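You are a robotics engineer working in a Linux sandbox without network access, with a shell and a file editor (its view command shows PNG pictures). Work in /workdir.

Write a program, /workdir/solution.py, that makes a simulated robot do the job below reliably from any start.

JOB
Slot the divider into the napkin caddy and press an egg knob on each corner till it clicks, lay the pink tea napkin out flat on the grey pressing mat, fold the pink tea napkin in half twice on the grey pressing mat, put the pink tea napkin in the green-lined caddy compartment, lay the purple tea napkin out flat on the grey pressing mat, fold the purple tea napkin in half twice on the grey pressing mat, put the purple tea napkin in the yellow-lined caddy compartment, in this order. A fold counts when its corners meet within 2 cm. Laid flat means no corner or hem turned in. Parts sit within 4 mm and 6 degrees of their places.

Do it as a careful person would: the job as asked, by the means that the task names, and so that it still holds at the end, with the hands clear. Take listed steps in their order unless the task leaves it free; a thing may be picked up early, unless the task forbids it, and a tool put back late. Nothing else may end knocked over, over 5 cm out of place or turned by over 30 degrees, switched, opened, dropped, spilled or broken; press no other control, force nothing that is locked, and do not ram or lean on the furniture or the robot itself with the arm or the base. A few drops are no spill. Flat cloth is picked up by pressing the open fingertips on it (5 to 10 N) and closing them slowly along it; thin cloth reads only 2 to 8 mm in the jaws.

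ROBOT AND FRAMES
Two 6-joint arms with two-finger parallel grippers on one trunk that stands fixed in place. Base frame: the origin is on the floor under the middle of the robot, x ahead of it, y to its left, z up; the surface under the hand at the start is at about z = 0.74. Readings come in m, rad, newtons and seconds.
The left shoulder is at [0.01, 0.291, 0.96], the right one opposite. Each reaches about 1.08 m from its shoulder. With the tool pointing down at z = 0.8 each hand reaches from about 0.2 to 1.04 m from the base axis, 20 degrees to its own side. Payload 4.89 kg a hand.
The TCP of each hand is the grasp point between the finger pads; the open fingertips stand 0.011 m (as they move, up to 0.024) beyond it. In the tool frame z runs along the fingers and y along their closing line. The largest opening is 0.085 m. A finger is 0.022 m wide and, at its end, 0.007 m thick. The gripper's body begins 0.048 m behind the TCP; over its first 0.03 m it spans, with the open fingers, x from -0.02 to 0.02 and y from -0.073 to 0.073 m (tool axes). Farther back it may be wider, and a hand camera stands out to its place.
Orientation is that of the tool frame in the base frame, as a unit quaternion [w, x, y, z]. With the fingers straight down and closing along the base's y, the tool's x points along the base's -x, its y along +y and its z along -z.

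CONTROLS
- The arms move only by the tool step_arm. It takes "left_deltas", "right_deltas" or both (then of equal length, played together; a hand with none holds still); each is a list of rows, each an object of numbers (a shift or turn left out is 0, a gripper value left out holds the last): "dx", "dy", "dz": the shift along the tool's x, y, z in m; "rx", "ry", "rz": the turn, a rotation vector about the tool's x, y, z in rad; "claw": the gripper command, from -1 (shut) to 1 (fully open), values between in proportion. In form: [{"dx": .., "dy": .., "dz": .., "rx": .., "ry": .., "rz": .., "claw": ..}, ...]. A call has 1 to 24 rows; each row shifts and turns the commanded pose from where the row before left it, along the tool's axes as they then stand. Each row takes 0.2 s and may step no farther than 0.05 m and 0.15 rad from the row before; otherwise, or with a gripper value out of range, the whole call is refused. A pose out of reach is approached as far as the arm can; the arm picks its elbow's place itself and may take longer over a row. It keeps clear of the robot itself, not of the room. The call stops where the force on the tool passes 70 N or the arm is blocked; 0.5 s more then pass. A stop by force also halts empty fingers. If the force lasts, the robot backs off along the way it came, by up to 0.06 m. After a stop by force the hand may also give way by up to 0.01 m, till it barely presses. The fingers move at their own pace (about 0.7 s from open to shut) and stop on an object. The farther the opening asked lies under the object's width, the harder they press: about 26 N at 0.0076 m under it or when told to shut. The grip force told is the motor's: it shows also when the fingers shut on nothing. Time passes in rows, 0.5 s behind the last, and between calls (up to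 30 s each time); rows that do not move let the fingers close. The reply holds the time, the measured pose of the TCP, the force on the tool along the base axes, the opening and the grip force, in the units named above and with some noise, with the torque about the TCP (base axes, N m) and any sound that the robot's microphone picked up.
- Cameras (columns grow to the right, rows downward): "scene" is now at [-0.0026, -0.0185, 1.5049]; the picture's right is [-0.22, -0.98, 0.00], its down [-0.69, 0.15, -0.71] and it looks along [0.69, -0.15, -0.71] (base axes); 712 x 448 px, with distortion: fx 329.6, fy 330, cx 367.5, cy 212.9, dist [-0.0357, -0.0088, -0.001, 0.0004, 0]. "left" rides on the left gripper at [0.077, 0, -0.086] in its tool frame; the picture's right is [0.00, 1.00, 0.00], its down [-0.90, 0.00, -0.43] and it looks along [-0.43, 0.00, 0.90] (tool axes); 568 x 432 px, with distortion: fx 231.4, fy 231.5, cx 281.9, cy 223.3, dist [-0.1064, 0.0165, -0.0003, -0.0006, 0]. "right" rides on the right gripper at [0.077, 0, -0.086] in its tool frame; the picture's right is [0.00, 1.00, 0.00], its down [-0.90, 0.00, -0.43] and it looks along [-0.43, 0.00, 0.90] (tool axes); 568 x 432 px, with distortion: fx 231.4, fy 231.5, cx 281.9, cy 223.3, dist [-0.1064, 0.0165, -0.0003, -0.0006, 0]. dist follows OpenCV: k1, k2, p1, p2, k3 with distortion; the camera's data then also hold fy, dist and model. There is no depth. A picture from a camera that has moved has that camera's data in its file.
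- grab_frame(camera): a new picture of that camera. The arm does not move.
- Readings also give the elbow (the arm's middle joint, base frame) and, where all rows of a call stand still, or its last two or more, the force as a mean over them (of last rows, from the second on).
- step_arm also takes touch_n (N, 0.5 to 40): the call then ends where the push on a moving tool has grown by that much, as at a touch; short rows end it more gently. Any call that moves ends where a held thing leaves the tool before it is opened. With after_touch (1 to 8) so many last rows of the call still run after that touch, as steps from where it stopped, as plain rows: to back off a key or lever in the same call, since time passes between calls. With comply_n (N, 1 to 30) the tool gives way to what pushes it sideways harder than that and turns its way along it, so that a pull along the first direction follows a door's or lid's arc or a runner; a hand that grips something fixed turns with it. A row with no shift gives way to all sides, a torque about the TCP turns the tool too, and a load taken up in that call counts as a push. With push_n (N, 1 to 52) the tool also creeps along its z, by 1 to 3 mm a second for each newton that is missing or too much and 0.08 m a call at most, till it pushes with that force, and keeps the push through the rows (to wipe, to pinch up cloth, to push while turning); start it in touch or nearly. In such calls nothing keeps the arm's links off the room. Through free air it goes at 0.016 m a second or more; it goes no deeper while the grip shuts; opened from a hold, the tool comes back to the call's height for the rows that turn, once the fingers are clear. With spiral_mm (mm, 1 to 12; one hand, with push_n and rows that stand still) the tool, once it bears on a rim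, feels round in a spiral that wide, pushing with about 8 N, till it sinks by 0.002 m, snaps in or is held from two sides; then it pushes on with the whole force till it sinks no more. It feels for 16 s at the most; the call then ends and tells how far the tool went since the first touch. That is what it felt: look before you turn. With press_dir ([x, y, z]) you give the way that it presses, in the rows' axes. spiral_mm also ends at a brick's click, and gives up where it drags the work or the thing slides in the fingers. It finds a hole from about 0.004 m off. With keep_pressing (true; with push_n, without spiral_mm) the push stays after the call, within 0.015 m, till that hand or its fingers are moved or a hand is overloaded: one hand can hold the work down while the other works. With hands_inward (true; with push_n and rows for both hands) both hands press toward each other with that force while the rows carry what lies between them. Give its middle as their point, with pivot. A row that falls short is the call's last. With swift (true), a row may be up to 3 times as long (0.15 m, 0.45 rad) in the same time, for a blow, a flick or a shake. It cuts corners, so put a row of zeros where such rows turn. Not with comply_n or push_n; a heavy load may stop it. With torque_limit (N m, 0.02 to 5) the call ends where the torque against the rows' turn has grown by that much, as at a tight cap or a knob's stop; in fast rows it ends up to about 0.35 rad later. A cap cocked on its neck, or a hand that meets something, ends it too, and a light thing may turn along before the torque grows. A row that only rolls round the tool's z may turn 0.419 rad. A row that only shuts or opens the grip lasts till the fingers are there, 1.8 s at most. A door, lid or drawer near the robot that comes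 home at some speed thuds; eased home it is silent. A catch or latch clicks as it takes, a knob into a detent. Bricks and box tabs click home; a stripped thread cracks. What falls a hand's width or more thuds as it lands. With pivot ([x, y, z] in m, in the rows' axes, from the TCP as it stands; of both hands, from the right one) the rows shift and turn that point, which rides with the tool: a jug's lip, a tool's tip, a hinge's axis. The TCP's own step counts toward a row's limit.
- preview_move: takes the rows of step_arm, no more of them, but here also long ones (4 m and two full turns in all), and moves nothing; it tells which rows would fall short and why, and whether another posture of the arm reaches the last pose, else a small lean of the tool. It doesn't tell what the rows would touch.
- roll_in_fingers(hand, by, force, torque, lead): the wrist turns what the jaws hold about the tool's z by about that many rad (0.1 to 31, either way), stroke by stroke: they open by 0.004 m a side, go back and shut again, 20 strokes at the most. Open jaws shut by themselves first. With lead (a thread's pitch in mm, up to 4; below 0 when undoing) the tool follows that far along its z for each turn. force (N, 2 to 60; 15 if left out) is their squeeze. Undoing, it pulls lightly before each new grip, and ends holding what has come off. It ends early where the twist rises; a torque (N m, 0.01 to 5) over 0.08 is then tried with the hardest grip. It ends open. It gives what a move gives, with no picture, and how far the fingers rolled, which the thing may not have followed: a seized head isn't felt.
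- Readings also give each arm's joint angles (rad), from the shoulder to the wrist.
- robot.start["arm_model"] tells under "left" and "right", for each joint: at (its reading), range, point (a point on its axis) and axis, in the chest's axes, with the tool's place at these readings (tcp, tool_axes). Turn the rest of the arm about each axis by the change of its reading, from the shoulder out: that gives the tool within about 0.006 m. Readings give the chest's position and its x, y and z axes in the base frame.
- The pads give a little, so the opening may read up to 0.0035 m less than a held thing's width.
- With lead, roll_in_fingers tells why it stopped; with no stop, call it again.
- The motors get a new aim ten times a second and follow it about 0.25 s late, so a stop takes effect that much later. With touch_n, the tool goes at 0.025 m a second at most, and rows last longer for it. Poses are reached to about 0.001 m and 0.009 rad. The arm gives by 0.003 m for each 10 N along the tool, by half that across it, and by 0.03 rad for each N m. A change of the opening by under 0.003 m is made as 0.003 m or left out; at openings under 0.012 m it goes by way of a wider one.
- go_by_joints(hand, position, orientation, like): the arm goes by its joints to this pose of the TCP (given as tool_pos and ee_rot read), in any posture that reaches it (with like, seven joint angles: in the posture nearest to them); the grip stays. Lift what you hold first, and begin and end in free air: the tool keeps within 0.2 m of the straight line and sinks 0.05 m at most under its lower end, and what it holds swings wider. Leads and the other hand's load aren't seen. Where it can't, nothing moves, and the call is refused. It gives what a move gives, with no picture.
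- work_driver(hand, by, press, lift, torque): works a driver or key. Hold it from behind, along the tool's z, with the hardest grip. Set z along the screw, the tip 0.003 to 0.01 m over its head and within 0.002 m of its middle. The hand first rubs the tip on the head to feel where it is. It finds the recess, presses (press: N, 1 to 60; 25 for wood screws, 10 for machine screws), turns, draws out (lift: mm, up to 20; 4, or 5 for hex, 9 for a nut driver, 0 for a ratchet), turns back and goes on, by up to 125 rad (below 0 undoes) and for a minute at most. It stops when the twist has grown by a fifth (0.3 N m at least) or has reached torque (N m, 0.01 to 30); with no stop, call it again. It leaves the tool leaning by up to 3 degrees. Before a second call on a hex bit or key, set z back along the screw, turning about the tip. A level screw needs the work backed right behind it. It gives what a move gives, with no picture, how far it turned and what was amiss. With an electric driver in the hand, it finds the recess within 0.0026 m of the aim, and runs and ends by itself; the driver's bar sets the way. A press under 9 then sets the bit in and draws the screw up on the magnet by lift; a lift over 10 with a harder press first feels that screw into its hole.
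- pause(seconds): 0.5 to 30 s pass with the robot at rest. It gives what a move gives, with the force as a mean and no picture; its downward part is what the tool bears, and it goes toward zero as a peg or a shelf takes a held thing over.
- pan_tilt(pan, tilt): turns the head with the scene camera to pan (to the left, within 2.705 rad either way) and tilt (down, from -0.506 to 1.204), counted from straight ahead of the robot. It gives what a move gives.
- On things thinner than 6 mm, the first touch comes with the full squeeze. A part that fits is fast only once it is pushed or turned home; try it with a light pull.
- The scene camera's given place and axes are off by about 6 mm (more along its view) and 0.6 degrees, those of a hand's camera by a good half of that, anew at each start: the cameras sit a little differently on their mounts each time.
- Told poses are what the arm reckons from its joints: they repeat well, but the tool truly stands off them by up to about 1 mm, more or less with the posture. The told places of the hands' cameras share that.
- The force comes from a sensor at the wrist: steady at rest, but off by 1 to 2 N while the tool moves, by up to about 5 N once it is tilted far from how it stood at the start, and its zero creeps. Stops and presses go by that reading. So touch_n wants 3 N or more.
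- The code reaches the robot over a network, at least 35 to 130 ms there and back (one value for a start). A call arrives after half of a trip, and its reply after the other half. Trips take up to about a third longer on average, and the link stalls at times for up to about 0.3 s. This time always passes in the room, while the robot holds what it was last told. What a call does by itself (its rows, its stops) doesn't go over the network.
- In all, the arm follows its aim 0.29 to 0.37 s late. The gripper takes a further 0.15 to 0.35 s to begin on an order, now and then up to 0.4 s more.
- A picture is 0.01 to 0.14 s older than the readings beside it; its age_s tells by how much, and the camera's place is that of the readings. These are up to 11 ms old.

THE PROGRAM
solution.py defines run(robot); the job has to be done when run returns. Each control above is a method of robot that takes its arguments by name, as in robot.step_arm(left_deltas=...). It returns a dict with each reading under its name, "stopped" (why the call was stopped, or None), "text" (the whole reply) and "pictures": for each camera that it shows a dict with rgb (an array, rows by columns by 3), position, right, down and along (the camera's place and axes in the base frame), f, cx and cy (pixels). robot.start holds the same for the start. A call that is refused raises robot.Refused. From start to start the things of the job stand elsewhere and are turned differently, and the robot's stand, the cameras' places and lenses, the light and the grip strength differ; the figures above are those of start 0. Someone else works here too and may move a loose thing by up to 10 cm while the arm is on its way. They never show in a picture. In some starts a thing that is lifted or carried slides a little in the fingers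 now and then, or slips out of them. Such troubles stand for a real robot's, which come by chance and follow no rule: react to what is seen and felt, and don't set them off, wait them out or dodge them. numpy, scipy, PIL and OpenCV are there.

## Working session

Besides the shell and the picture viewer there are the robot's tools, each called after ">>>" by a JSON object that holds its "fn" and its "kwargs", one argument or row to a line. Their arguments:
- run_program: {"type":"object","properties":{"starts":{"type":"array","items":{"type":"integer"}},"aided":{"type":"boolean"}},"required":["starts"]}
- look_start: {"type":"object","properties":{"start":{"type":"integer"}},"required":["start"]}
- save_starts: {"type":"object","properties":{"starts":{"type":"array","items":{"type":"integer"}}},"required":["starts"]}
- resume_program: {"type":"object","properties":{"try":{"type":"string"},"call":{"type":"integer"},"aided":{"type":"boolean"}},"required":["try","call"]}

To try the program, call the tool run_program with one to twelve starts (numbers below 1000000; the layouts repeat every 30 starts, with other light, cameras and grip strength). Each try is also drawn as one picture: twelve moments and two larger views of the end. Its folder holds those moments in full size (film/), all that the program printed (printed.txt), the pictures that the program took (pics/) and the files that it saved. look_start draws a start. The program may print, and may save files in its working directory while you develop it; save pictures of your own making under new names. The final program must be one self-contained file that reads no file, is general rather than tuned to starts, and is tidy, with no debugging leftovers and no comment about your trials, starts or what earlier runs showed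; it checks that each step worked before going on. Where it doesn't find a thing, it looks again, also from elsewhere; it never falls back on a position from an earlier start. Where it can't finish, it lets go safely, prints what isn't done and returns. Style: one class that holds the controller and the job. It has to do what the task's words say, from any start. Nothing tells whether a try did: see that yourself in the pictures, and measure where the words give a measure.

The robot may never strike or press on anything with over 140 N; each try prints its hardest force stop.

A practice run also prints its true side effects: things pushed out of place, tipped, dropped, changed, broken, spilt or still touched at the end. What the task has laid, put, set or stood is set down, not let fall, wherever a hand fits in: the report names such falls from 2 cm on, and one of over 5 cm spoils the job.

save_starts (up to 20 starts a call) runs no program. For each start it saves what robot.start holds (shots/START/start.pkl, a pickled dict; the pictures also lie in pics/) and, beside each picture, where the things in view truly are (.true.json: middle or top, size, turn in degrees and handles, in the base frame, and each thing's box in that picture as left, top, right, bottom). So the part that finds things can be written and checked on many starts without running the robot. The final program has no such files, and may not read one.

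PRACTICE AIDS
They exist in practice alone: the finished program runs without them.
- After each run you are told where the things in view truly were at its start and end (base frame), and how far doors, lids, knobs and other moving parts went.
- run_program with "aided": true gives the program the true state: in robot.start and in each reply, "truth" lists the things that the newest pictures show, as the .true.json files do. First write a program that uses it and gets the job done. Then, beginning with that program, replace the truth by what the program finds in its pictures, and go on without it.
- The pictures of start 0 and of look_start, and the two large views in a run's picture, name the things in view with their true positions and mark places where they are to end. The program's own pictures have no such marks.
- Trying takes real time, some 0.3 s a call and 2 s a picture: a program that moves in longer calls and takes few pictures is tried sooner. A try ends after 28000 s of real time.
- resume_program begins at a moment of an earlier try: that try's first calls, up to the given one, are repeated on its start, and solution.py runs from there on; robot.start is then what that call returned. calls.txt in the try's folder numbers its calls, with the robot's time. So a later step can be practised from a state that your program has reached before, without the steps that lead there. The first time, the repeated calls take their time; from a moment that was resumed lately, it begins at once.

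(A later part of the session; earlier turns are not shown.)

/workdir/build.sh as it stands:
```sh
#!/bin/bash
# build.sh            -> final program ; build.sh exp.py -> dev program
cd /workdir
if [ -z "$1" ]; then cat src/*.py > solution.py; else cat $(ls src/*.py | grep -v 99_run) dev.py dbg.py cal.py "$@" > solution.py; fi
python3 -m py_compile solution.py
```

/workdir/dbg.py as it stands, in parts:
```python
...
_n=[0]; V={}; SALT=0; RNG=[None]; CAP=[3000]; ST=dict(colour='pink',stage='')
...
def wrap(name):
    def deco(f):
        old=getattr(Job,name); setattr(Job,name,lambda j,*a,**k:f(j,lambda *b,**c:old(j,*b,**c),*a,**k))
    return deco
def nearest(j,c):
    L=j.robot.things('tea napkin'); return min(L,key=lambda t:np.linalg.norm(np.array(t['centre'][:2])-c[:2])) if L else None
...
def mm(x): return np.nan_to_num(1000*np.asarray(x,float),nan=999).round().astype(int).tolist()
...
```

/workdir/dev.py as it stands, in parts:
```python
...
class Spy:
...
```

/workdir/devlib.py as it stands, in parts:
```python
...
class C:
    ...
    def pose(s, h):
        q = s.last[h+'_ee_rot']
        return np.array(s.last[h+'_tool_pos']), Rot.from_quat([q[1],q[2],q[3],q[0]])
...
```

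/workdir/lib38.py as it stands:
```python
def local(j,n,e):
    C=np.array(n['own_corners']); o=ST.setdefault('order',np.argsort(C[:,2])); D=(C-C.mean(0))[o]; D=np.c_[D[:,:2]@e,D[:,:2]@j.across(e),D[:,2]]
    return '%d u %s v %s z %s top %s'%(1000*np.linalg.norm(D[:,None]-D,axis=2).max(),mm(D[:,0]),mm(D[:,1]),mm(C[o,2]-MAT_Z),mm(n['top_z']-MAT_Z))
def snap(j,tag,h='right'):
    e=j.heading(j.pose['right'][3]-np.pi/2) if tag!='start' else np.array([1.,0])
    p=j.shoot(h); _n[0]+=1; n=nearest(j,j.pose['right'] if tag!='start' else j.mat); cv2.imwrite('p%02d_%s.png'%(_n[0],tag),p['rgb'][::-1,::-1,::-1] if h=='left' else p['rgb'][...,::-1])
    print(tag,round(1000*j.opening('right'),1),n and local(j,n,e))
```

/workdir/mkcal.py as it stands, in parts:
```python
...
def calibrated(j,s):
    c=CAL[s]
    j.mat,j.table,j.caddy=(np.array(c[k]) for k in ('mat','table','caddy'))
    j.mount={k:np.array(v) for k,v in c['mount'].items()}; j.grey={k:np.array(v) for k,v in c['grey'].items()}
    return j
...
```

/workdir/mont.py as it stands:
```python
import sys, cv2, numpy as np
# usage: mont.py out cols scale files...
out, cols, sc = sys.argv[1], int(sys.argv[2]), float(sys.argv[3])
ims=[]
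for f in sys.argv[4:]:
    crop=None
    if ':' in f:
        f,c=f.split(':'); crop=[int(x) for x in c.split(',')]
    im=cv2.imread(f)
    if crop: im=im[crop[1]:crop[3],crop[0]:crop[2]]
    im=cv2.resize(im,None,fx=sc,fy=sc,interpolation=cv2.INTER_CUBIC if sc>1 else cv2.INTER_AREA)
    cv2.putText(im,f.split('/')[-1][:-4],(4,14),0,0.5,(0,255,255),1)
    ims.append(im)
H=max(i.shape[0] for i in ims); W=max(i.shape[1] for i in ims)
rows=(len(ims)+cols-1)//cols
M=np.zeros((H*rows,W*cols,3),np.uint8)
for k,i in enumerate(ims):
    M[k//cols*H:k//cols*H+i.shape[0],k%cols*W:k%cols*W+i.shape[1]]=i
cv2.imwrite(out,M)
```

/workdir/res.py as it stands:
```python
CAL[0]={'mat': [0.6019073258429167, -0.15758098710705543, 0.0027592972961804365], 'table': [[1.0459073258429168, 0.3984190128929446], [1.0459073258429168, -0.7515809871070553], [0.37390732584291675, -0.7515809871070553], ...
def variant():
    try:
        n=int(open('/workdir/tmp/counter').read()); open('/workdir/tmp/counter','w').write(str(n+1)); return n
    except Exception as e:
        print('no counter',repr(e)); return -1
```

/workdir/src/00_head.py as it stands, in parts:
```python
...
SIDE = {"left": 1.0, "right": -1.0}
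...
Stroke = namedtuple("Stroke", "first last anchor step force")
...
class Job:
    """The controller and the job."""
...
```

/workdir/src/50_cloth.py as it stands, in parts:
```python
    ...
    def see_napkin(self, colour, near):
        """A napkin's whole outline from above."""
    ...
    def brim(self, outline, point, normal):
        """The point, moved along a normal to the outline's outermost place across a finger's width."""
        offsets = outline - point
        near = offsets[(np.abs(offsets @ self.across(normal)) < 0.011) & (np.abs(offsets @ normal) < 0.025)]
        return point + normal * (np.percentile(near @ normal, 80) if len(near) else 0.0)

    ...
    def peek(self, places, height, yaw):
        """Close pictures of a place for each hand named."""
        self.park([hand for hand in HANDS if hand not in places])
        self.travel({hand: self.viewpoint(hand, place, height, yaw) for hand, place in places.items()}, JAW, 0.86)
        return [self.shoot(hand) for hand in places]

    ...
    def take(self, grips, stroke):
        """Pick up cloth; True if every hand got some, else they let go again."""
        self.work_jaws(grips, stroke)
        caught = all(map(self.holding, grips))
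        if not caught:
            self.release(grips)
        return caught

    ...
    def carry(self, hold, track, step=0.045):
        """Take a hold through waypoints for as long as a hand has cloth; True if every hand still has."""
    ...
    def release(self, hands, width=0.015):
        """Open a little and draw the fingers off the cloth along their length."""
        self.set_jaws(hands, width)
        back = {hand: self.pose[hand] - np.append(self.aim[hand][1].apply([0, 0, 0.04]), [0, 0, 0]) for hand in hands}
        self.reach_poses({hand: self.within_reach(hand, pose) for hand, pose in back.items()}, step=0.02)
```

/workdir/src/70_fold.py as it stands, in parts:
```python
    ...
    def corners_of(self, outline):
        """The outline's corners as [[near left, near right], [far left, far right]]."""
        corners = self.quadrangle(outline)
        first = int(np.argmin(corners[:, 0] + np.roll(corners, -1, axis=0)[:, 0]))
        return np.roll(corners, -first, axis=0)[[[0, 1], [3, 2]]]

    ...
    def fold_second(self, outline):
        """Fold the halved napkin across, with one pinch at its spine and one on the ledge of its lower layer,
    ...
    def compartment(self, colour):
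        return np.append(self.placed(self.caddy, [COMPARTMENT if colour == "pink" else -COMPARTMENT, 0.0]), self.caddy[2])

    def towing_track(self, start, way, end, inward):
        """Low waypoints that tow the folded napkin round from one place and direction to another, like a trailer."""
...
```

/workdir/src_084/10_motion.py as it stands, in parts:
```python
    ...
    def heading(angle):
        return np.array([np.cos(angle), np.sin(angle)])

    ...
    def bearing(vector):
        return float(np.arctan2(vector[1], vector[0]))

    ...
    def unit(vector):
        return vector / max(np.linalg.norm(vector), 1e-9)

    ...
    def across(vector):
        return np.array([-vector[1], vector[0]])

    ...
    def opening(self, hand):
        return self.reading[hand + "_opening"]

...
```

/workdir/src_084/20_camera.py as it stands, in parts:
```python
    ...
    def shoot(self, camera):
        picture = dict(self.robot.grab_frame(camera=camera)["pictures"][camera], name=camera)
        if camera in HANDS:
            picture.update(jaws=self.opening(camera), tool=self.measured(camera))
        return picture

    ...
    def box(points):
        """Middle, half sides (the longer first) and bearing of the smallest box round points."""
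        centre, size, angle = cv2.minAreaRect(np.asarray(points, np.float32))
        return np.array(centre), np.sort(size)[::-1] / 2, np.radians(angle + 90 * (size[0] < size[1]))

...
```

View /workdir/tmp/m.png

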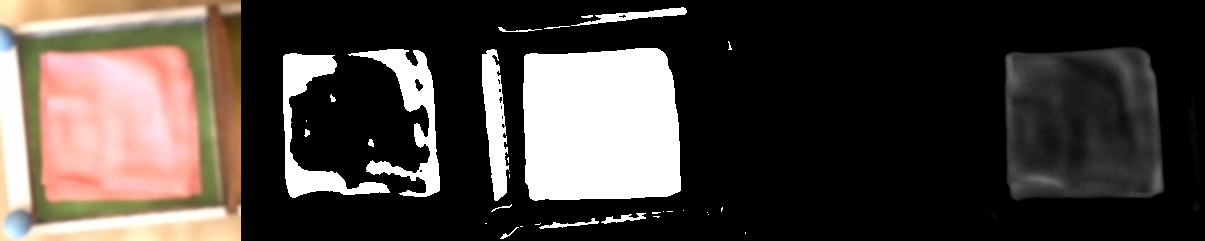

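```bash
cd /workdir; d=runs/086_start115; ls $d $d/pics | tr '\n' ' '; python3 mont.py tmp/m.png 3 1.1 $(ls $d/pics/*_left.png | tail -4) $(ls $d/pics/*_right.png | tail -3)
```

```text
runs/086_start115: c02.pkl c03.pkl c04.pkl calls.txt d01.pkl d01.png d05.pkl d05.png d12.pkl d12.png film film.png log.txt p06_before.png p07_down.png p08_shut.png p09_tow.png p10_wall.png p11_in.png pics printed.txt solution.py  runs/086_start115/pics: 259_right.json 259_right.png 261_right.json 261_right.png 263_right.json 263_right.png 270_right.json 270_right.png 278_right.json 278_right.png 293_right.json 293_right.png 297_left.json 297_left.png 300_left.json 300_left.png 302_left.json 302_left.png 304_left.json 304_left.png 306_right.json 306_right.png 308_right.json 308_right.png 314_right.json 314_right.png 
```

View /workdir/tmp/m.png

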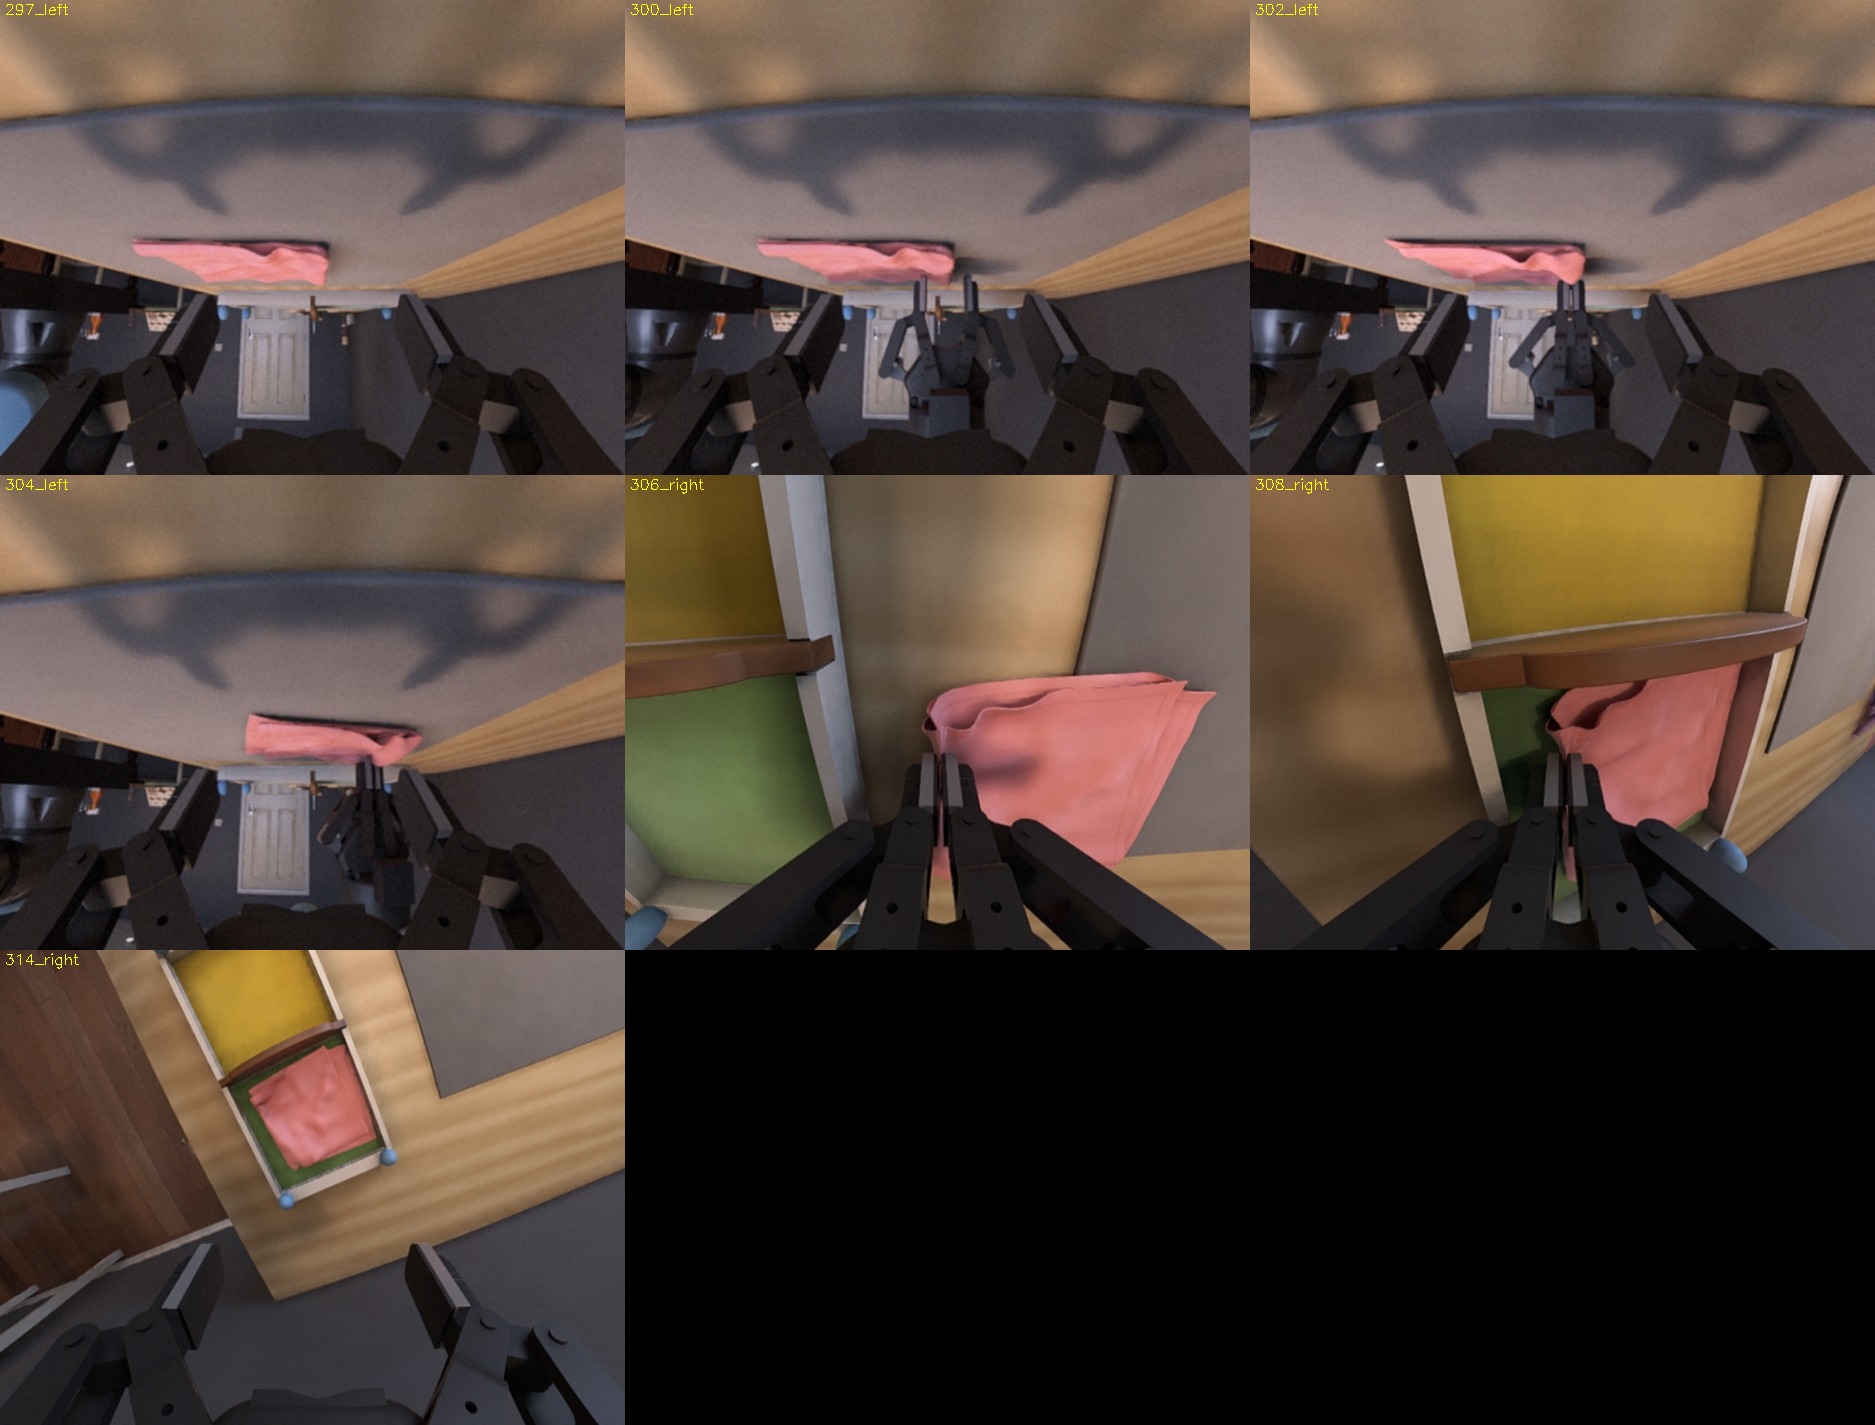

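```bash
cd /workdir; grep -n "CREST_PLOUGH =" src_*/00_head.py; sed -n '/def stow/,/return turn/p' src_066/70_fold.py; for i in 067 068 069 070 071 072 073 074 075; do echo "== $i"; cut -c1-150 runs/${i}_start101/printed.txt; done; python3 t50.py 058 | tail -22
```

```text
src_058/00_head.py:54:CREST_PLOUGH = Stroke(0.050, 0.0, -0.038, 0.0030, 10.0)
src_066/00_head.py:54:CREST_PLOUGH = Stroke(0.050, 0.0, -0.038, 0.0030, 10.0)
src_084/00_head.py:55:CREST_PLOUGH = Stroke(0.046, 0.0, -0.034, 0.0010, 10.0)
    def stow(self, colour, outline):
        """Take the folded napkin by its crest, tow it to the caddy and draw it over the wall into its compartment.
        It never hangs free, so its sheets stay together. Returns the angle by which that turned it,
        or None if the hand missed or lost it."""
        near, far = self.corners_of(outline)
        normal = self.unit(np.sum(far - near, axis=0) + self.across(far[1] - far[0] + near[1] - near[0]))
        crest = self.brim(outline, far.mean(axis=0), normal)
        grips = {"right": (crest, normal, self.bearing(normal) + np.pi / 2, 0.0)}
        if not self.take(grips, CREST_PLOUGH):
            return None
        middle, hold = self.hold(grips, CREST_PLOUGH)
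        centre, inward = self.compartment(colour)[:2], self.heading(self.wrap(self.caddy[2], np.pi) - np.pi / 2)
        track = self.towing_track(middle, normal, centre - 0.14 * inward, inward)
        turn, end = track[-1][3], 0.085 + CREST_PLOUGH.anchor
        crossing = ((-0.124, 0.02), (-0.122, 0.05), (-0.115, 0.075), (-0.08, 0.075), (-0.01, 0.05),
                    (end + 0.008, 0.03), (end, 0.018))
        kept = self.carry(hold, track, 0.02) and \
            self.carry(hold, [(*(centre + way * inward), rise, turn) for way, rise in crossing], 0.02)
        self.release(hold)
        return turn if kept else None
== 067
Stroke(first=0.05, last=0.0, anchor=-0.038, step=0.0, force=10.0)
19 u [6, -2, -2, -1] v [10, -8, 2, -5] z [1, 3, 6, 9] top 23
up 2.4 19 u [4, -3, 0, -1] v [11, -7, 1, -5] z [1, 3, 7, 9] top 37
turn 2.4 19 u [-2, -4, 8, -2] v [12, -8, 0, -4] z [1, 3, 9, 12] top 42
in 2.4 22 u [-8, -2, 10, 0] v [12, -9, 1, -4] z [4, 7, 12, 15] top 41
free 15.2 22 u [-8, -1, 10, 0] v [12, -8, 1, -4] z [4, 7, 12, 15] top 31
== 068
Stroke(first=0.04, last=0.0, anchor=-0.028, step=0.0, force=10.0)
19 u [6, -2, -2, -1] v [10, -8, 2, -5] z [1, 3, 6, 9] top 23
up 2.0 20 u [5, -6, 2, -1] v [12, -5, -1, -5] z [1, 3, 8, 10] top 37
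turn 2.0 24 u [0, -10, 14, -4] v [13, -4, -6, -3] z [1, 3, 8, 12] top 41
in 2.0 34 u [1, -14, 19, -7] v [13, -1, -11, -1] z [4, 7, 8, 17] top 38
free 14.9 33 u [1, -13, 19, -6] v [13, -1, -11, -1] z [4, 7, 8, 17] top 23
== 069
Stroke(first=0.04, last=0.0, anchor=-0.028, step=-0.002, force=10.0)
19 u [6, -2, -2, -1] v [10, -8, 2, -5] z [1, 3, 6, 9] top 23
up 1.6 20 u [4, -4, -1, 1] v [12, -6, 1, -6] z [1, 3, 7, 9] top 28
turn 1.6 29 u [-2, -11, 17, -4] v [14, -3, -7, -4] z [1, 4, 8, 12] top 31
in 1.6 35 u [-1, -14, 20, -5] v [15, -2, -12, -2] z [4, 7, 7, 16] top 31
free 14.9 34 u [-2, -13, 20, -5] v [16, -1, -12, -3] z [4, 7, 6, 16] top 23
== 070
0 19 u [6, -2, -2, -1] v [10, -8, 2, -5] z [1, 3, 6, 9] top 23
up 2.7 33 u [10, -4, -4, -2] v [-6, 3, 0, 3] z [1, 20, 29, 31] top 31
hang 2.7 270 u [53, -17, -19, -17] v [45, -14, -17, -14] z [13, 256, 265, 267] top 267
over 2.7 176 u [0, 0, -1, 1] v [-38, 14, 11, 14] z [29, 187, 196, 198] top 198
in 3.2 150 u [-100, 34, 33, 34] v [-49, 18, 14, 17] z [11, 20, 28, 30] top 46
free 15.2 168 u [-116, 40, 36, 40] v [-47, 18, 13, 16] z [7, 4, 13, 17] top 41
== 071
1 19 u [6, -2, -2, -1] v [10, -8, 2, -5] z [1, 3, 6, 9] top 23
up 2.4 19 u [-11, 8, -1, 4] v [-3, 4, -4, 2] z [1, 4, 6, 11] top 38
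hang 2.4 29 u [-17, -3, 8, 12] v [2, 0, -6, 4] z [88, 81, 97, 86] top 274
over 2.4 34 u [-20, -3, 9, 14] v [3, 1, -6, 2] z [20, 13, 29, 17] top 206
in 2.4 34 u [-20, 4, 3, 13] v [6, -1, -7, 2] z [4, 4, 6, 12] top 58
free 14.4 34 u [-20, 3, 3, 13] v [7, -1, -7, 1] z [4, 4, 6, 12] top 50
== 072
2 19 u [6, -2, -2, -1] v [10, -8, 2, -5] z [1, 3, 6, 9] top 23
up 3.2 19 u [5, -5, -1, 0] v [11, -6, 1, -6] z [1, 3, 6, 9] top 37
turn 3.2 22 u [1, -5, 1, 3] v [14, -8, 0, -6] z [1, 3, 8, 10] top 41
in 3.2 23 u [-2, -6, 2, 5] v [14, -8, 0, -6] z [4, 7, 10, 13] top 39
free 15.2 23 u [-1, -5, 1, 6] v [14, -8, 0, -6] z [4, 7, 9, 13] top 22
== 073
(0.025, Stroke(first=0.05, last=0.0, anchor=-0.038, step=0.001, force=10.0), 0.02) 19 u [6, -2, -2, -1] v [10, -8, 2, -5] z [1, 3, 6, 9] top 23
bite 0.0072
turn 7.6 28 u [-7, -10, 7, 10] v [14, -4, -2, -8] z [1, 4, 6, 7] top 39
free 15.6 40 u [-8, -15, 12, 11] v [0, 2, 0, -2] z [5, 31, 39, 41] top 41
== 074
(0.033, Stroke(first=0.044, last=0.0, anchor=-0.032, step=0.001, force=10.0), 0.01) 19 u [6, -2, -2, -1] v [10, -8, 2, -5] z [1, 3, 6, 9] top 23
bite 0.0036
turn 3.6 22 u [8, -7, -1, 0] v [11, -5, 0, -6] z [1, 3, 8, 9] top 31
free 14.4 21 u [6, -8, -2, 4] v [10, -6, 1, -5] z [4, 7, 9, 13] top 26
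== 075
(0.033, Stroke(first=0.056, last=0.0, anchor=-0.044, step=0.001, force=10.0), 0.01) 19 u [6, -2, -2, -1] v [10, -8, 2, -5] z [1, 3, 6, 9] top 23
bite 0.0036
turn 3.6 21 u [2, -5, 1, 2] v [13, -6, -1, -6] z [1, 4, 9, 10] top 37
free 15.6 22 u [2, -6, 0, 4] v [13, -8, 1, -6] z [4, 7, 9, 14] top 27
101#30 l u   8  -6  -8   7 v   0   4   1  -6 z   1   6   9   7 F18 | du  -1  -1   1   0 dv  -3   0   1   2 z   1   6   9   8 F16 2.4/4.4 2.7
101#49 l u   2  -3  -4   4 v   0   2  -4   2 z   1   3   9   7 F11 | du  -6   0   2   4 dv  -1  -2   1   2 z   1   5  12   7 F14 2.4/4.0 2.4
102#20 l u   8  -7  -5   4 v -17  17  18 -18 z   1   1   2   4 F37 1.5/2.7
102#57 l u   3  -2  -3   1 v  -6  -8   1  14 z   1   1  14  16 F26 2.7/3.2
 91#13 l u   9  -2  -5  -2 v   5  -5  -1   2 z   1   1   4  11 F16 | du  -6   1   3   2 dv  -3   0   2   1 z   1   3   6  13 F12 2.5/3.9 2.8
 91#43 l u   3  -7   2   3 v  -2  12  -6  -5 z   1   0   9   9 F21 7.3/2.8
 92#20 l u   5  -2  -3  -1 v  -6  -6   5   7 z   1   2   9  10 F17 | du  -7   2   0   6 dv   0   0   0   0 z   2   3  10  11 F17 3.2/3.6 2.9
 92#37 l u   3   0  -4   0 v   2   4  -6  -1 z   0   9   3  12 F12 | du  -4  -1  -2   7 dv  -4   0   0   3 z   1   9   9  12 F15 7.6/4.0 2.9
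 93#14 l u   5   1  -3  -3 v   4  -3 -10   9 z   1   9   8   9 F19 4.1/2.7
 93#33 l u   6   1  -6  -2 v  -2  -1  -6   8 z   1   4   5  20 F22 | du -10  -3   2  11 dv   0  -1   1   0 z   1   7  10  20 F25 2.4/4.9 2.4
 95#14 l u  12   0 -10  -1 v  -6  -2   6   1 z   1   6   5   7 F25 | du  -3  -5   1   7 dv   2   3   1  -7 z   0   6   7   7 F22 1.9/2.4 2.4
 95#36 l u   5  -2  -3   0 v   1  -7   2   4 z   1   4  13  12 F14 | du -10  -3  -2  14 dv   4   2   1  -7 z   1   6  16  10 F22 2.4/3.5 2.4
 95#58 l u   2  -3   1   0 v   5   5 -10   0 z   1   1   1  13 F15 6.7/3.5
 96#15 l u   5  -2  -5   1 v   7   2 -10   1 z   1   1   1   9 F19 | du -13   0   7   5 dv  -3   0   0   2 z   1   2   5  12 F18 2.4/2.8 8.8
 96#31 l u   5  -2  -1  -2 v   4  -2  -3   1 z   1   1   3  10 F11 | du  -8  -6   2  12 dv   2   1   2  -5 z   1   3   5  10 F19 2.4/3.2 2.8
 98#15 l u   5   3  -8  -1 v   1  -1  -2   1 z   3   7   7   8 F13 | du  -9  -8   2  14 dv   0   1   2  -3 z   5   9  10   9 F19 2.6/8.3 2.3
 98#34 l u   5   5 -11   2 v   7   4  -6  -5 z   1   3   1   5 F20 | du  -2  -2   0   4 dv  -2  -2   2   3 z   1   2   1   5 F17 2.3/3.3 5.9
 99#16 l u   7  -3  -9   5 v  -5   1   5  -1 z   1   2   2   7 F18 | du -10   0   6   5 dv   4  -1  -3   0 z   2   5   6   9 F14 2.7/3.4 1.9
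 99#37 l u   8  -1  -4  -3 v  -1  -2   0   3 z   1   4   7   7 F13 | du -10  -8  -5  23 dv   2   4   5 -11 z   1   9  10   1 F33 1.9/2.7 1.5
 99#56 l u  13  -7  -4  -2 v  11   2  -7  -6 z   1   3   1   7 F25 | du  -8  -5   7   6 dv   1  -2   1  -1 z   1   5   1   6 F20 3.0/4.6 2.3
  5  -2  -4   0   1  -1  -2   1 |   3   3   3   3   6   6   6   6
 -8  -3   1   7   0   0   1   0 |   3   3   3   6   3   2   2   5
```

```bash
cd /workdir; grep -n "CREST_PLOUGH *=" runs/066_start103/solution.py runs/058_start91/solution.py runs/06[0-5]*/solution.py; tail -12 runs/066_start103/solution.py | cut -c1-220; for i in 059 060 061 062 063 064 065; do echo "== $i"; cut -c1-170 runs/${i}_start*/printed.txt; done; grep -h -A3 "PRESS True \[30" runs/066_start1{03,04,09,10}/log.txt | cut -c1-140 | head -50
```

```text
runs/066_start103/solution.py:54:CREST_PLOUGH = Stroke(0.030, 0.0, -0.020, 0.0030, 16.0)
runs/058_start91/solution.py:54:CREST_PLOUGH = Stroke(0.050, 0.0, -0.038, 0.0030, 10.0)
runs/060_start101/solution.py:54:CREST_PLOUGH = Stroke(0.050, 0.0, -0.038, 0.0030, 10.0)
runs/061_start101/solution.py:54:CREST_PLOUGH = Stroke(0.050, 0.0, -0.038, 0.0030, 10.0)
runs/062_start101/solution.py:54:CREST_PLOUGH = Stroke(0.050, 0.0, -0.038, 0.0030, 10.0)
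runs/063_start101/solution.py:54:CREST_PLOUGH = Stroke(0.050, 0.0, -0.038, 0.0030, 10.0)
runs/064_start101/solution.py:54:CREST_PLOUGH = Stroke(0.050, 0.0, -0.038, 0.0030, 10.0)
runs/065_start101/solution.py:54:CREST_PLOUGH = Stroke(0.050, 0.0, -0.038, 0.0030, 10.0)
    return j
CAP[0]=2700
@wrap('corner_spread')
def _(j,f,picture,corner,ways):
    r=f(picture,corner,ways)
    if ST['stage']=='stow':
        d=j.unit(ways.sum(0)); P=[picture]
        for s in (-.075,.075):
            place=corner+s*d; P.append(j.look('right',place,.19,j.outward('right',place)))
        dump(j,'s%02d.pkl'%_n[0],P,corner=corner,ways=ways,nap=nearest(j,corner))
    return r
def run(robot): whole(robot)
== 059
SNAP 2 before 85.3 f [-0.3 -0.3 -0.2] m [ 0.06 -0.01  0.01] 19 u [6, -2, -2, -1] v [10, -8, 2, -5] z [1, 3, 6, 9] top 23
SNAP 3 down 51.2 f [-0.3  0.6 10.1] m [ 0.08 -0.14  0.01] 19 u [6, -2, -2, -1] v [10, -8, 2, -5] z [1, 3, 6, 9] top 23
SNAP 4 w37 38.4 f [5.5 0.6 8. ] m [ 0.09 -0.21  0.01] 19 u [4, -3, -1, 0] v [11, -7, 2, -5] z [1, 3, 7, 9] top 22
SNAP 5 w24 25.2 f [5.5 1.  7.2] m [ 0.04 -0.13  0.01] 19 u [4, -3, -1, 0] v [11, -7, 2, -5] z [1, 3, 6, 9] top 23
SNAP 6 w12 12.4 f [6.2 0.6 7.9] m [ 0.03 -0.12 -0.01] 19 u [4, -4, 0, 0] v [11, -7, 1, -6] z [1, 3, 6, 8] top 25
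SNAP 7 w0 4.8 f [ 3.  -2.1  9.1] m [0.07 0.02 0.  ] 19 u [4, -3, -1, 0] v [11, -7, 1, -6] z [1, 3, 6, 7] top 28
SNAP 8 up 2.4 f [-0.3  0.4 -0.7] m [-0.04 -0.01  0.01] 19 u [5, -3, -1, 0] v [11, -7, 1, -5] z [1, 3, 7, 9] top 39
SNAP 9 tow 2.4 f [-0.6 -0.1 -0.4] m [ 0.02 -0.02  0.  ] 19 u [1, -5, 5, 0] v [11, -7, 1, -5] z [1, 3, 8, 11] top 45
SNAP 10 free 15.6 f [-0.2 -0.4  0. ] m [ 0.08 -0.01  0.  ] 19 u [1, -5, 5, -1] v [11, -7, 0, -5] z [1, 3, 8, 10] top 31
== 060
Stroke(first=0.05, last=0.0, anchor=-0.038, step=0.003, force=10.0)
up 2.4 19 u [5, -2, -2, 0] v [11, -7, -4, 1] z [1, 3, 9, 7]
tow 2.4 18 u [1, -5, -1, 5] v [11, -7, -5, 1] z [1, 3, 11, 8]
turn 2.4 19 u [-2, -8, 1, 9] v [12, -6, -5, 0] z [1, 4, 11, 9]
rise 2.4 20 u [-3, -8, 1, 10] v [11, -7, -5, 0] z [1, 4, 13, 10]
over 2.4 29 u [1, -7, -2, 8] v [12, -5, -6, -1] z [10, 8, 33, 32]
in 2.4 25 u [-4, -12, 2, 13] v [11, -5, -5, -1] z [4, 7, 14, 12]
back 2.4 24 u [-3, -12, 2, 12] v [11, -5, -5, -1] z [4, 7, 14, 12]
free 15.6 24 u [-3, -12, 2, 12] v [11, -5, -5, -1] z [4, 7, 14, 12]
== 061
Stroke(first=0.034, last=0.0, anchor=-0.024, step=0.003, force=10.0)
up 2.0 19 u [6, -4, -1, 0] v [11, -6, -6, 0] z [1, 3, 8, 7]
tow 2.0 19 u [4, -4, -2, 2] v [12, -6, -5, -1] z [1, 3, 9, 8]
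turn 2.0 20 u [3, -5, -2, 4] v [12, -6, -5, -1] z [1, 3, 11, 10]
rise 2.0 19 u [3, -6, -3, 5] v [12, -6, -5, -2] z [1, 3, 10, 10]
over 2.0 20 u [5, -1, -6, 2] v [13, -5, -5, -3] z [5, -2, 8, 18]
in 2.0 21 u [3, -8, -4, 8] v [13, -4, -4, -4] z [4, 7, 15, 14]
back 2.0 21 u [3, -7, -3, 8] v [13, -4, -5, -4] z [4, 6, 14, 14]
free 14.9 20 u [3, -7, -3, 8] v [13, -4, -4, -4] z [4, 6, 14, 14]
== 062
Stroke(first=0.05, last=0.0, anchor=-0.038, step=0.0012, force=10.0)
up 2.4 19 u [5, -2, -1, -2] v [11, -7, -5, 2] z [1, 3, 8, 6]
tow 2.4 19 u [2, -4, 2, 0] v [12, -7, -6, 1] z [1, 3, 10, 7]
turn 2.4 21 u [0, -8, 2, 6] v [13, -4, -6, -3] z [1, 4, 10, 9]
rise 2.4 20 u [-2, -9, 3, 8] v [12, -4, -5, -3] z [1, 3, 11, 10]
over 2.4 28 u [1, -8, -1, 8] v [12, -3, -5, -4] z [10, 10, 32, 33]
in 2.4 24 u [-3, -12, 2, 12] v [12, -3, -5, -4] z [4, 7, 13, 13]
back 2.4 21 u [-1, -11, 2, 10] v [12, -3, -5, -3] z [4, 7, 13, 13]
free 15.6 21 u [-1, -11, 2, 10] v [12, -3, -5, -3] z [4, 7, 13, 13]
== 063
Stroke(first=0.05, last=0.0, anchor=-0.038, step=0.003, force=22.0)
up 2.4 19 u [4, -3, -2, 2] v [11, -7, -4, -1] z [1, 3, 9, 8]
tow 2.4 18 u [2, -4, -3, 5] v [11, -7, -4, 0] z [1, 3, 10, 9]
turn 2.4 19 u [1, -6, -3, 8] v [12, -6, -5, -2] z [1, 3, 11, 9]
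rise 2.4 18 u [1, -5, -3, 7] v [11, -7, -4, -1] z [1, 3, 9, 9]
over 2.4 25 u [5, -3, -6, 4] v [11, -5, -4, -2] z [6, 1, 17, 25]
in 2.4 18 u [-1, -8, 0, 9] v [11, -6, -4, -1] z [4, 7, 14, 12]
back 2.4 19 u [1, -8, -1, 9] v [11, -6, -4, -1] z [4, 7, 14, 13]
free 15.6 18 u [1, -8, -1, 9] v [10, -5, -4, -1] z [4, 7, 15, 13]
== 064
Stroke(first=0.03, last=0.0, anchor=-0.02, step=0.003, force=16.0)
up 1.6 19 u [6, -3, -3, -1] v [11, -7, -5, 0] z [1, 3, 9, 8]
turn 1.6 19 u [5, -4, -3, 2] v [11, -6, -4, 0] z [1, 3, 11, 10]
in 1.6 20 u [5, -6, -4, 5] v [12, -6, -3, -3] z [4, 6, 15, 13]
back 1.6 20 u [6, -6, -5, 4] v [11, -6, -4, -2] z [4, 6, 14, 13]
back2 1.6 20 u [6, -6, -5, 4] v [12, -6, -3, -3] z [4, 6, 14, 13]
free 14.9 20 u [6, -6, -5, 4] v [11, -6, -4, -2] z [4, 6, 14, 13]
== 065
Stroke(first=0.026, last=0.0, anchor=-0.015, step=0.003, force=16.0)
up 1.6 18 u [5, -3, -3, 0] v [11, -7, -5, 1] z [1, 3, 9, 8]
turn 1.6 19 u [4, -3, -4, 3] v [11, -7, -4, 1] z [1, 4, 11, 9]
in 1.6 20 u [5, -6, -5, 5] v [11, -5, -4, -2] z [4, 7, 15, 14]
back 1.6 20 u [6, -6, -4, 5] v [11, -5, -4, -2] z [4, 7, 14, 13]
back2 1.6 20 u [5, -6, -5, 5] v [11, -5, -4, -2] z [4, 6, 14, 13]
free 14.9 20 u [6, -6, -4, 5] v [11, -5, -4, -2] z [4, 7, 14, 13]
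PRESS True [30, 0] {'r': [0.758, -0.154, 1.594, 0.0]}
  . t=826.4/1563 n13 r 0.7445 -0.1545 0.7703 f+8.1+1.6+17.4 o2.3 g6  
  . t=827.6/1570 n3 r 0.7391 -0.1547 0.7783 f-0.4-0.2-1.0 o0.0 g0  ['stopped in row 3 (right hand): the held thing left the tool']
  . t=828.9/1575 n1 r 0.7391 -0.1548 0.7784 f-0.3-0.4-1.0 o14.8 g0  
--
PRESS True [30, 0] {'r': [0.756, -0.155, 1.587, 0.0]}
  . t=847.6/1613 n13 r 0.7427 -0.1557 0.7701 f+7.1+0.8+16.8 o3.2 g11  
  . t=848.9/1619 n3 r 0.7380 -0.1562 0.7789 f-0.3+0.2-1.1 o1.6 g7  
BITE stow True 1 plough 30 [(1.6, 7)]
--
PRESS True [30, 0] {'r': [0.755, -0.154, 1.595, 0.0]}
  . t=1135.6/2498 n13 r 0.7420 -0.1539 0.7701 f+8.1+0.5+18.2 o5.2 g5  
  . t=1137.5/2509 n3 r 0.7372 -0.1543 0.7776 f-0.1-0.2-0.5 o1.6 g25  
BITE stow True 1 plough 30 [(1.6, 25)]
--
PRESS True [30, 0] {'r': [0.699, 0.043, 1.531, 0.0]}
  . t=517.8/1004 n13 r 0.6851 0.0444 0.7698 f+7.8+0.2+16.0 o7.6 g38  
  . t=519.1/1010 n3 r 0.6807 0.0446 0.7784 f-0.4+0.0+0.1 o1.9 g13  
BITE stow True 1 plough 30 [(1.9, 13)]
--
PRESS True [30, 0] {'r': [0.67, -0.005, 1.584, 0.0]}
  . t=548.2/1040 n13 r 0.6569 -0.0049 0.7697 f+4.7-0.3+14.8 o1.6 g30  
  . t=549.4/1044 n3 r 0.6524 -0.0056 0.7789 f-2.2-0.8+0.0 o1.6 g31  
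BITE stow True 1 plough 30 [(1.6, 31)]
--
PRESS True [30, 0] {'r': [0.668, -0.007, 1.581, 0.0]}
  . t=908.0/1774 n13 r 0.6564 -0.0058 0.7700 f+5.6-0.8+16.7 o6.4 g13  
  . t=909.1/1779 n3 r 0.6505 -0.0068 0.7790 f-1.6-0.4+0.2 o0.0 g25  ['stopped in row 3 (right hand): the held thing left the tool']
  . t=910.4/1784 n1 r 0.6506 -0.0067 0.7789 f-1.8-0.6+0.3 o14.8 g0  
--
PRESS True [30, 0] {'r': [0.664, -0.006, 1.575, 0.0]}
  . t=937.9/1842 n13 r 0.6505 -0.0063 0.7700 f+3.4-1.9+18.0 o0.0 g25  
  . t=939.1/1848 n3 r 0.6465 -0.0066 0.7796 f-2.0-0.6+0.4 o0.0 g24  ['stopped in row 3 (right hand): the held thing left the tool']
  . t=940.4/1850 n1 r 0.6467 -0.0066 0.7796 f-1.9-0.8+0.2 o14.8 g0  
--
PRESS True [30, 0] {'r': [0.664, -0.007, 1.582, 0.0]}
  . t=968.1/1892 n13 r 0.6509 -0.0069 0.7699 f+5.8-1.2+16.9 o1.6 g31  
  . t=969.4/1898 n3 r 0.6467 -0.0073 0.7797 f-1.9-0.6+0.1 o1.2 g30  
BITE stow True 1 plough 30 [(1.2, 30)]
--
PRESS True [30, 0] {'r': [0.665, -0.11, 1.576, 0.0]}
  . t=1281.7/2666 n13 r 0.6523 -0.1099 0.7701 f+7.3-0.8+16.3 o6.8 g9  ['stops so far: 1, the hardest at 70 N']
  . t=1282.8/2673 n3 r 0.6483 -0.1101 0.7800 f+1.0-1.0+0.5 o0.0 g12  ['stops so far: 1, the hardest at 70 N', 'stopped in row 3 (right hand)
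  . t=1284.1/2675 n1 r 0.6484 -0.1102 0.7800 f+0.5-0.9+0.6 o14.8 g0  ['stops so far: 1, the hardest at 70 N']
--
PRESS True [30, 0] {'r': [0.664, -0.109, 1.59, 0.0]}
  . t=1303.1/2708 n13 r 0.6487 -0.1091 0.7700 f+6.2-0.5+12.9 o4.8 g4  ['stops so far: 1, the hardest at 70 N']
  . t=1304.4/2712 n3 r 0.6455 -0.1097 0.7813 f+0.6-0.9+0.8 o0.0 g22  ['stops so far: 1, the hardest at 70 N', 'stopped in row 3 (right hand)
  . t=1305.7/2714 n1 r 0.6456 -0.1098 0.7812 f+0.5-1.0+0.8 o14.8 g0  ['stops so far: 1, the hardest at 70 N']
```

```bash
cd /workdir; cat > e45.py <<'E'
# (offset to hem side, inside crest, stroke)
VAR=[(.03,.010,Stroke(.05,0.,0.,.0005,9.)),(.0,.010,Stroke(.05,0.,None,0.,9.)),(.03,.010,Stroke(.036,0.,0.,.0005,9.))]
def snap(j,tag,e,h='left'):
    p=j.shoot(h); _n[0]+=1; n=nearest(j,j.pose['right'] if tag!='before' else j.mat); cv2.imwrite('p%02d_%s.png'%(_n[0],tag),p['rgb'][::-1,::-1,::-1] if h=='left' else p['rgb'][...,::-1])
    print('SNAP',_n[0],tag,round(1000*j.opening('right'),1),n and local(j,n,e))
def run(robot):
    r=Spy(robot); j=calibrated(Job(r),0); n=variant(); off,back,K=VAR[n]; print(VAR[n])
    hand=j.fold_second(j.see_napkin('pink',j.mat[:2])); print(hand,ST['bite']); toward=np.array([-1.,-SIDE[hand]])
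    outline=j.see_napkin('pink',j.mat[:2]); print('box',mm(2*j.box(outline)[1]))
    near,far=j.corners_of(outline)
    normal=j.unit(np.sum(far-near,axis=0)+j.across(far[1]-far[0]+near[1]-near[0])); s=np.sign(toward[1])
    crest=j.brim(outline,far.mean(axis=0)+s*off*j.across(normal),normal)
    grips={'right':(crest-back*normal,-s*j.across(normal),j.bearing(normal),0.)}
    snap(j,'before',normal,'right')
    ok=j.take(grips,K); snap(j,'up',normal,'right')
    if not ok: return
    middle,hold=j.hold(grips,K)
    inward=j.heading(j.wrap(j.caddy[2],np.pi)-np.pi/2); lane=j.compartment('pink')[:2]+s*off*.6*j.across(inward)
    track=j.towing_track(middle,normal,lane-.14*inward,inward); turn,end=track[-1][3],.068
    j.carry(hold,track,.02); snap(j,'wall',inward,'right')
    crossing=((-.124,.02),(-.122,.05),(-.115,.075),(-.08,.075),(-.01,.05),(end,.03),(end-.004,.012))
    j.carry(hold,[(*(lane+way*inward),rise,turn) for way,rise in crossing],.02); snap(j,'in',inward,'right')
    j.release(hold)
    j.see_napkin('pink',j.compartment('pink')[:2]); print('END',local(j,nearest(j,j.compartment('pink')),inward))
    j.peek({'right':j.compartment('pink')[:2]},.2,j.bearing(inward)); snap(j,'end',inward,'right')
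E
echo 0 > tmp/counter; ./build.sh res.py lib38.py e45.py
```

```text
(no output)
```

>>> {"fn": "resume_program", "kwargs": {
  "try": "066_start115",
  "call": 217,
  "aided": true
}}

```text
start 115: the program ran to its end; ended at 503 s after 37 calls; force stops 0; side effects: none; picture: runs/087_start115/film.png
truly, at the start (base frame, m): napkin caddy middle [0.648, -0.555, 0.76], turned 92.0 degrees; caddy divider middle [0.552, -0.143, 0.771], turned -88.0 degrees; egg knob middle [0.64, -0.166, 0.76], turned -18.0 degrees; egg knob middle [0.584, -0.308, 0.76], turned -5.0 degrees; egg knob middle [0.479, -0.265, 0.76], turned -18.0 degrees; egg knob middle [0.658, -0.115, 0.76], turned -76.0 degrees; tea napkin middle [0.49, 0.192, 0.757], its own corners [[0.531, 0.292, 0.741], [0.503, 0.184, 0.741], [0.466, 0.079, 0.741], [0.483, 0.156, 0.768]], 19% lying open; grey pressing mat top [0.603, -0.158, 0.745], turned -90.0 degrees; green-lined caddy compartment top [0.744, -0.552, 0.748], turned 92.0 degrees; tea napkin middle [0.804, 0.157, 0.756], its own corners [[0.689, 0.162, 0.75], [0.777, 0.122, 0.741], [0.911, 0.125, 0.741], [0.791, 0.249, 0.745]], 24% lying open; yellow-lined caddy compartment top [0.552, -0.558, 0.748], turned 92.0 degrees
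truly, at the end (base frame, m): napkin caddy middle [0.647, -0.557, 0.76], turned 92.0 degrees; caddy divider middle [0.647, -0.556, 0.778], turned -88.0 degrees; egg knob middle [0.448, -0.479, 0.788], turned -63.0 degrees; egg knob middle [0.846, -0.634, 0.788], turned -25.0 degrees; egg knob middle [0.84, -0.466, 0.788], turned -36.0 degrees; tea napkin middle [0.729, -0.553, 0.754], its own corners [[0.647, -0.514, 0.75], [0.664, -0.494, 0.749], [0.665, -0.469, 0.752], [0.663, -0.481, 0.759]], 27% lying open; grey pressing mat top [0.603, -0.158, 0.745], turned -90.0 degrees; green-lined caddy compartment top [0.743, -0.553, 0.748], turned 92.0 degrees; tea napkin middle [0.804, 0.157, 0.756], its own corners [[0.689, 0.162, 0.75], [0.777, 0.122, 0.741], [0.911, 0.125, 0.741], [0.791, 0.249, 0.745]], 24% lying open; yellow-lined caddy compartment top [0.551, -0.56, 0.748], turned 92.0 degrees; twig nest middle [0.54, 0.79, 0.747], turned -90.0 degrees; twig nest middle [0.625, 0.79, 0.747], turned -90.0 degrees
(0.03, 0.01, Stroke(first=0.05, last=0.0, anchor=0.0, step=0.0005, force=9.0))
left [(2.3, 29), (8.3, 24)]
box [159, 158]
SNAP 4 before 85.3 15 u [4, -8, 0, 5] v [3, 1, -1, -3] z [1, 3, 10, 10] top 18
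SNAP 5 up 2.1 28 u [2, -14, 12, 0] v [6, 4, -9, -1] z [1, 3, 7, 10] top 45
SNAP 6 wall 2.1 30 u [0, -14, 15, -1] v [6, 2, -7, -1] z [1, 3, 8, 10] top 36
SNAP 7 in 2.1 50 u [4, -21, 26, -9] v [5, 7, -14, 3] z [4, 6, 5, 14] top 36
END 48 u [5, -20, 24, -8] v [4, 6, -14, 4] z [4, 7, 5, 14] top 38
SNAP 10 end 85.3 48 u [5, -20, 24, -8] v [4, 6, -14, 4] z [4, 7, 5, 14] top 38
```

```bash
cd /workdir; d=runs/087_start115; python3 mont.py tmp/m.png 3 1.1 $d/p0[4-7]*.png $d/p10_end.png; grep -A3 PRESS $d/log.txt | tail -5 | cut -c1-150
```

```text
--
PRESS True [50, 0] {'r': [0.655, -0.185, -0.036, 0.0]}
  . t=481.6/111 n23 r 0.6559 -0.1817 0.7710 f+0.5+3.8+7.8 o3.6 g6 m+0.08+0.09  
  . t=483.4/119 n3 r 0.6558 -0.1833 0.7863 f-0.3-1.0-0.3 o2.1 g29 m+0.14-0.04  
BITE fold2 True 1 plough 50 [(2.1, 29)]
```

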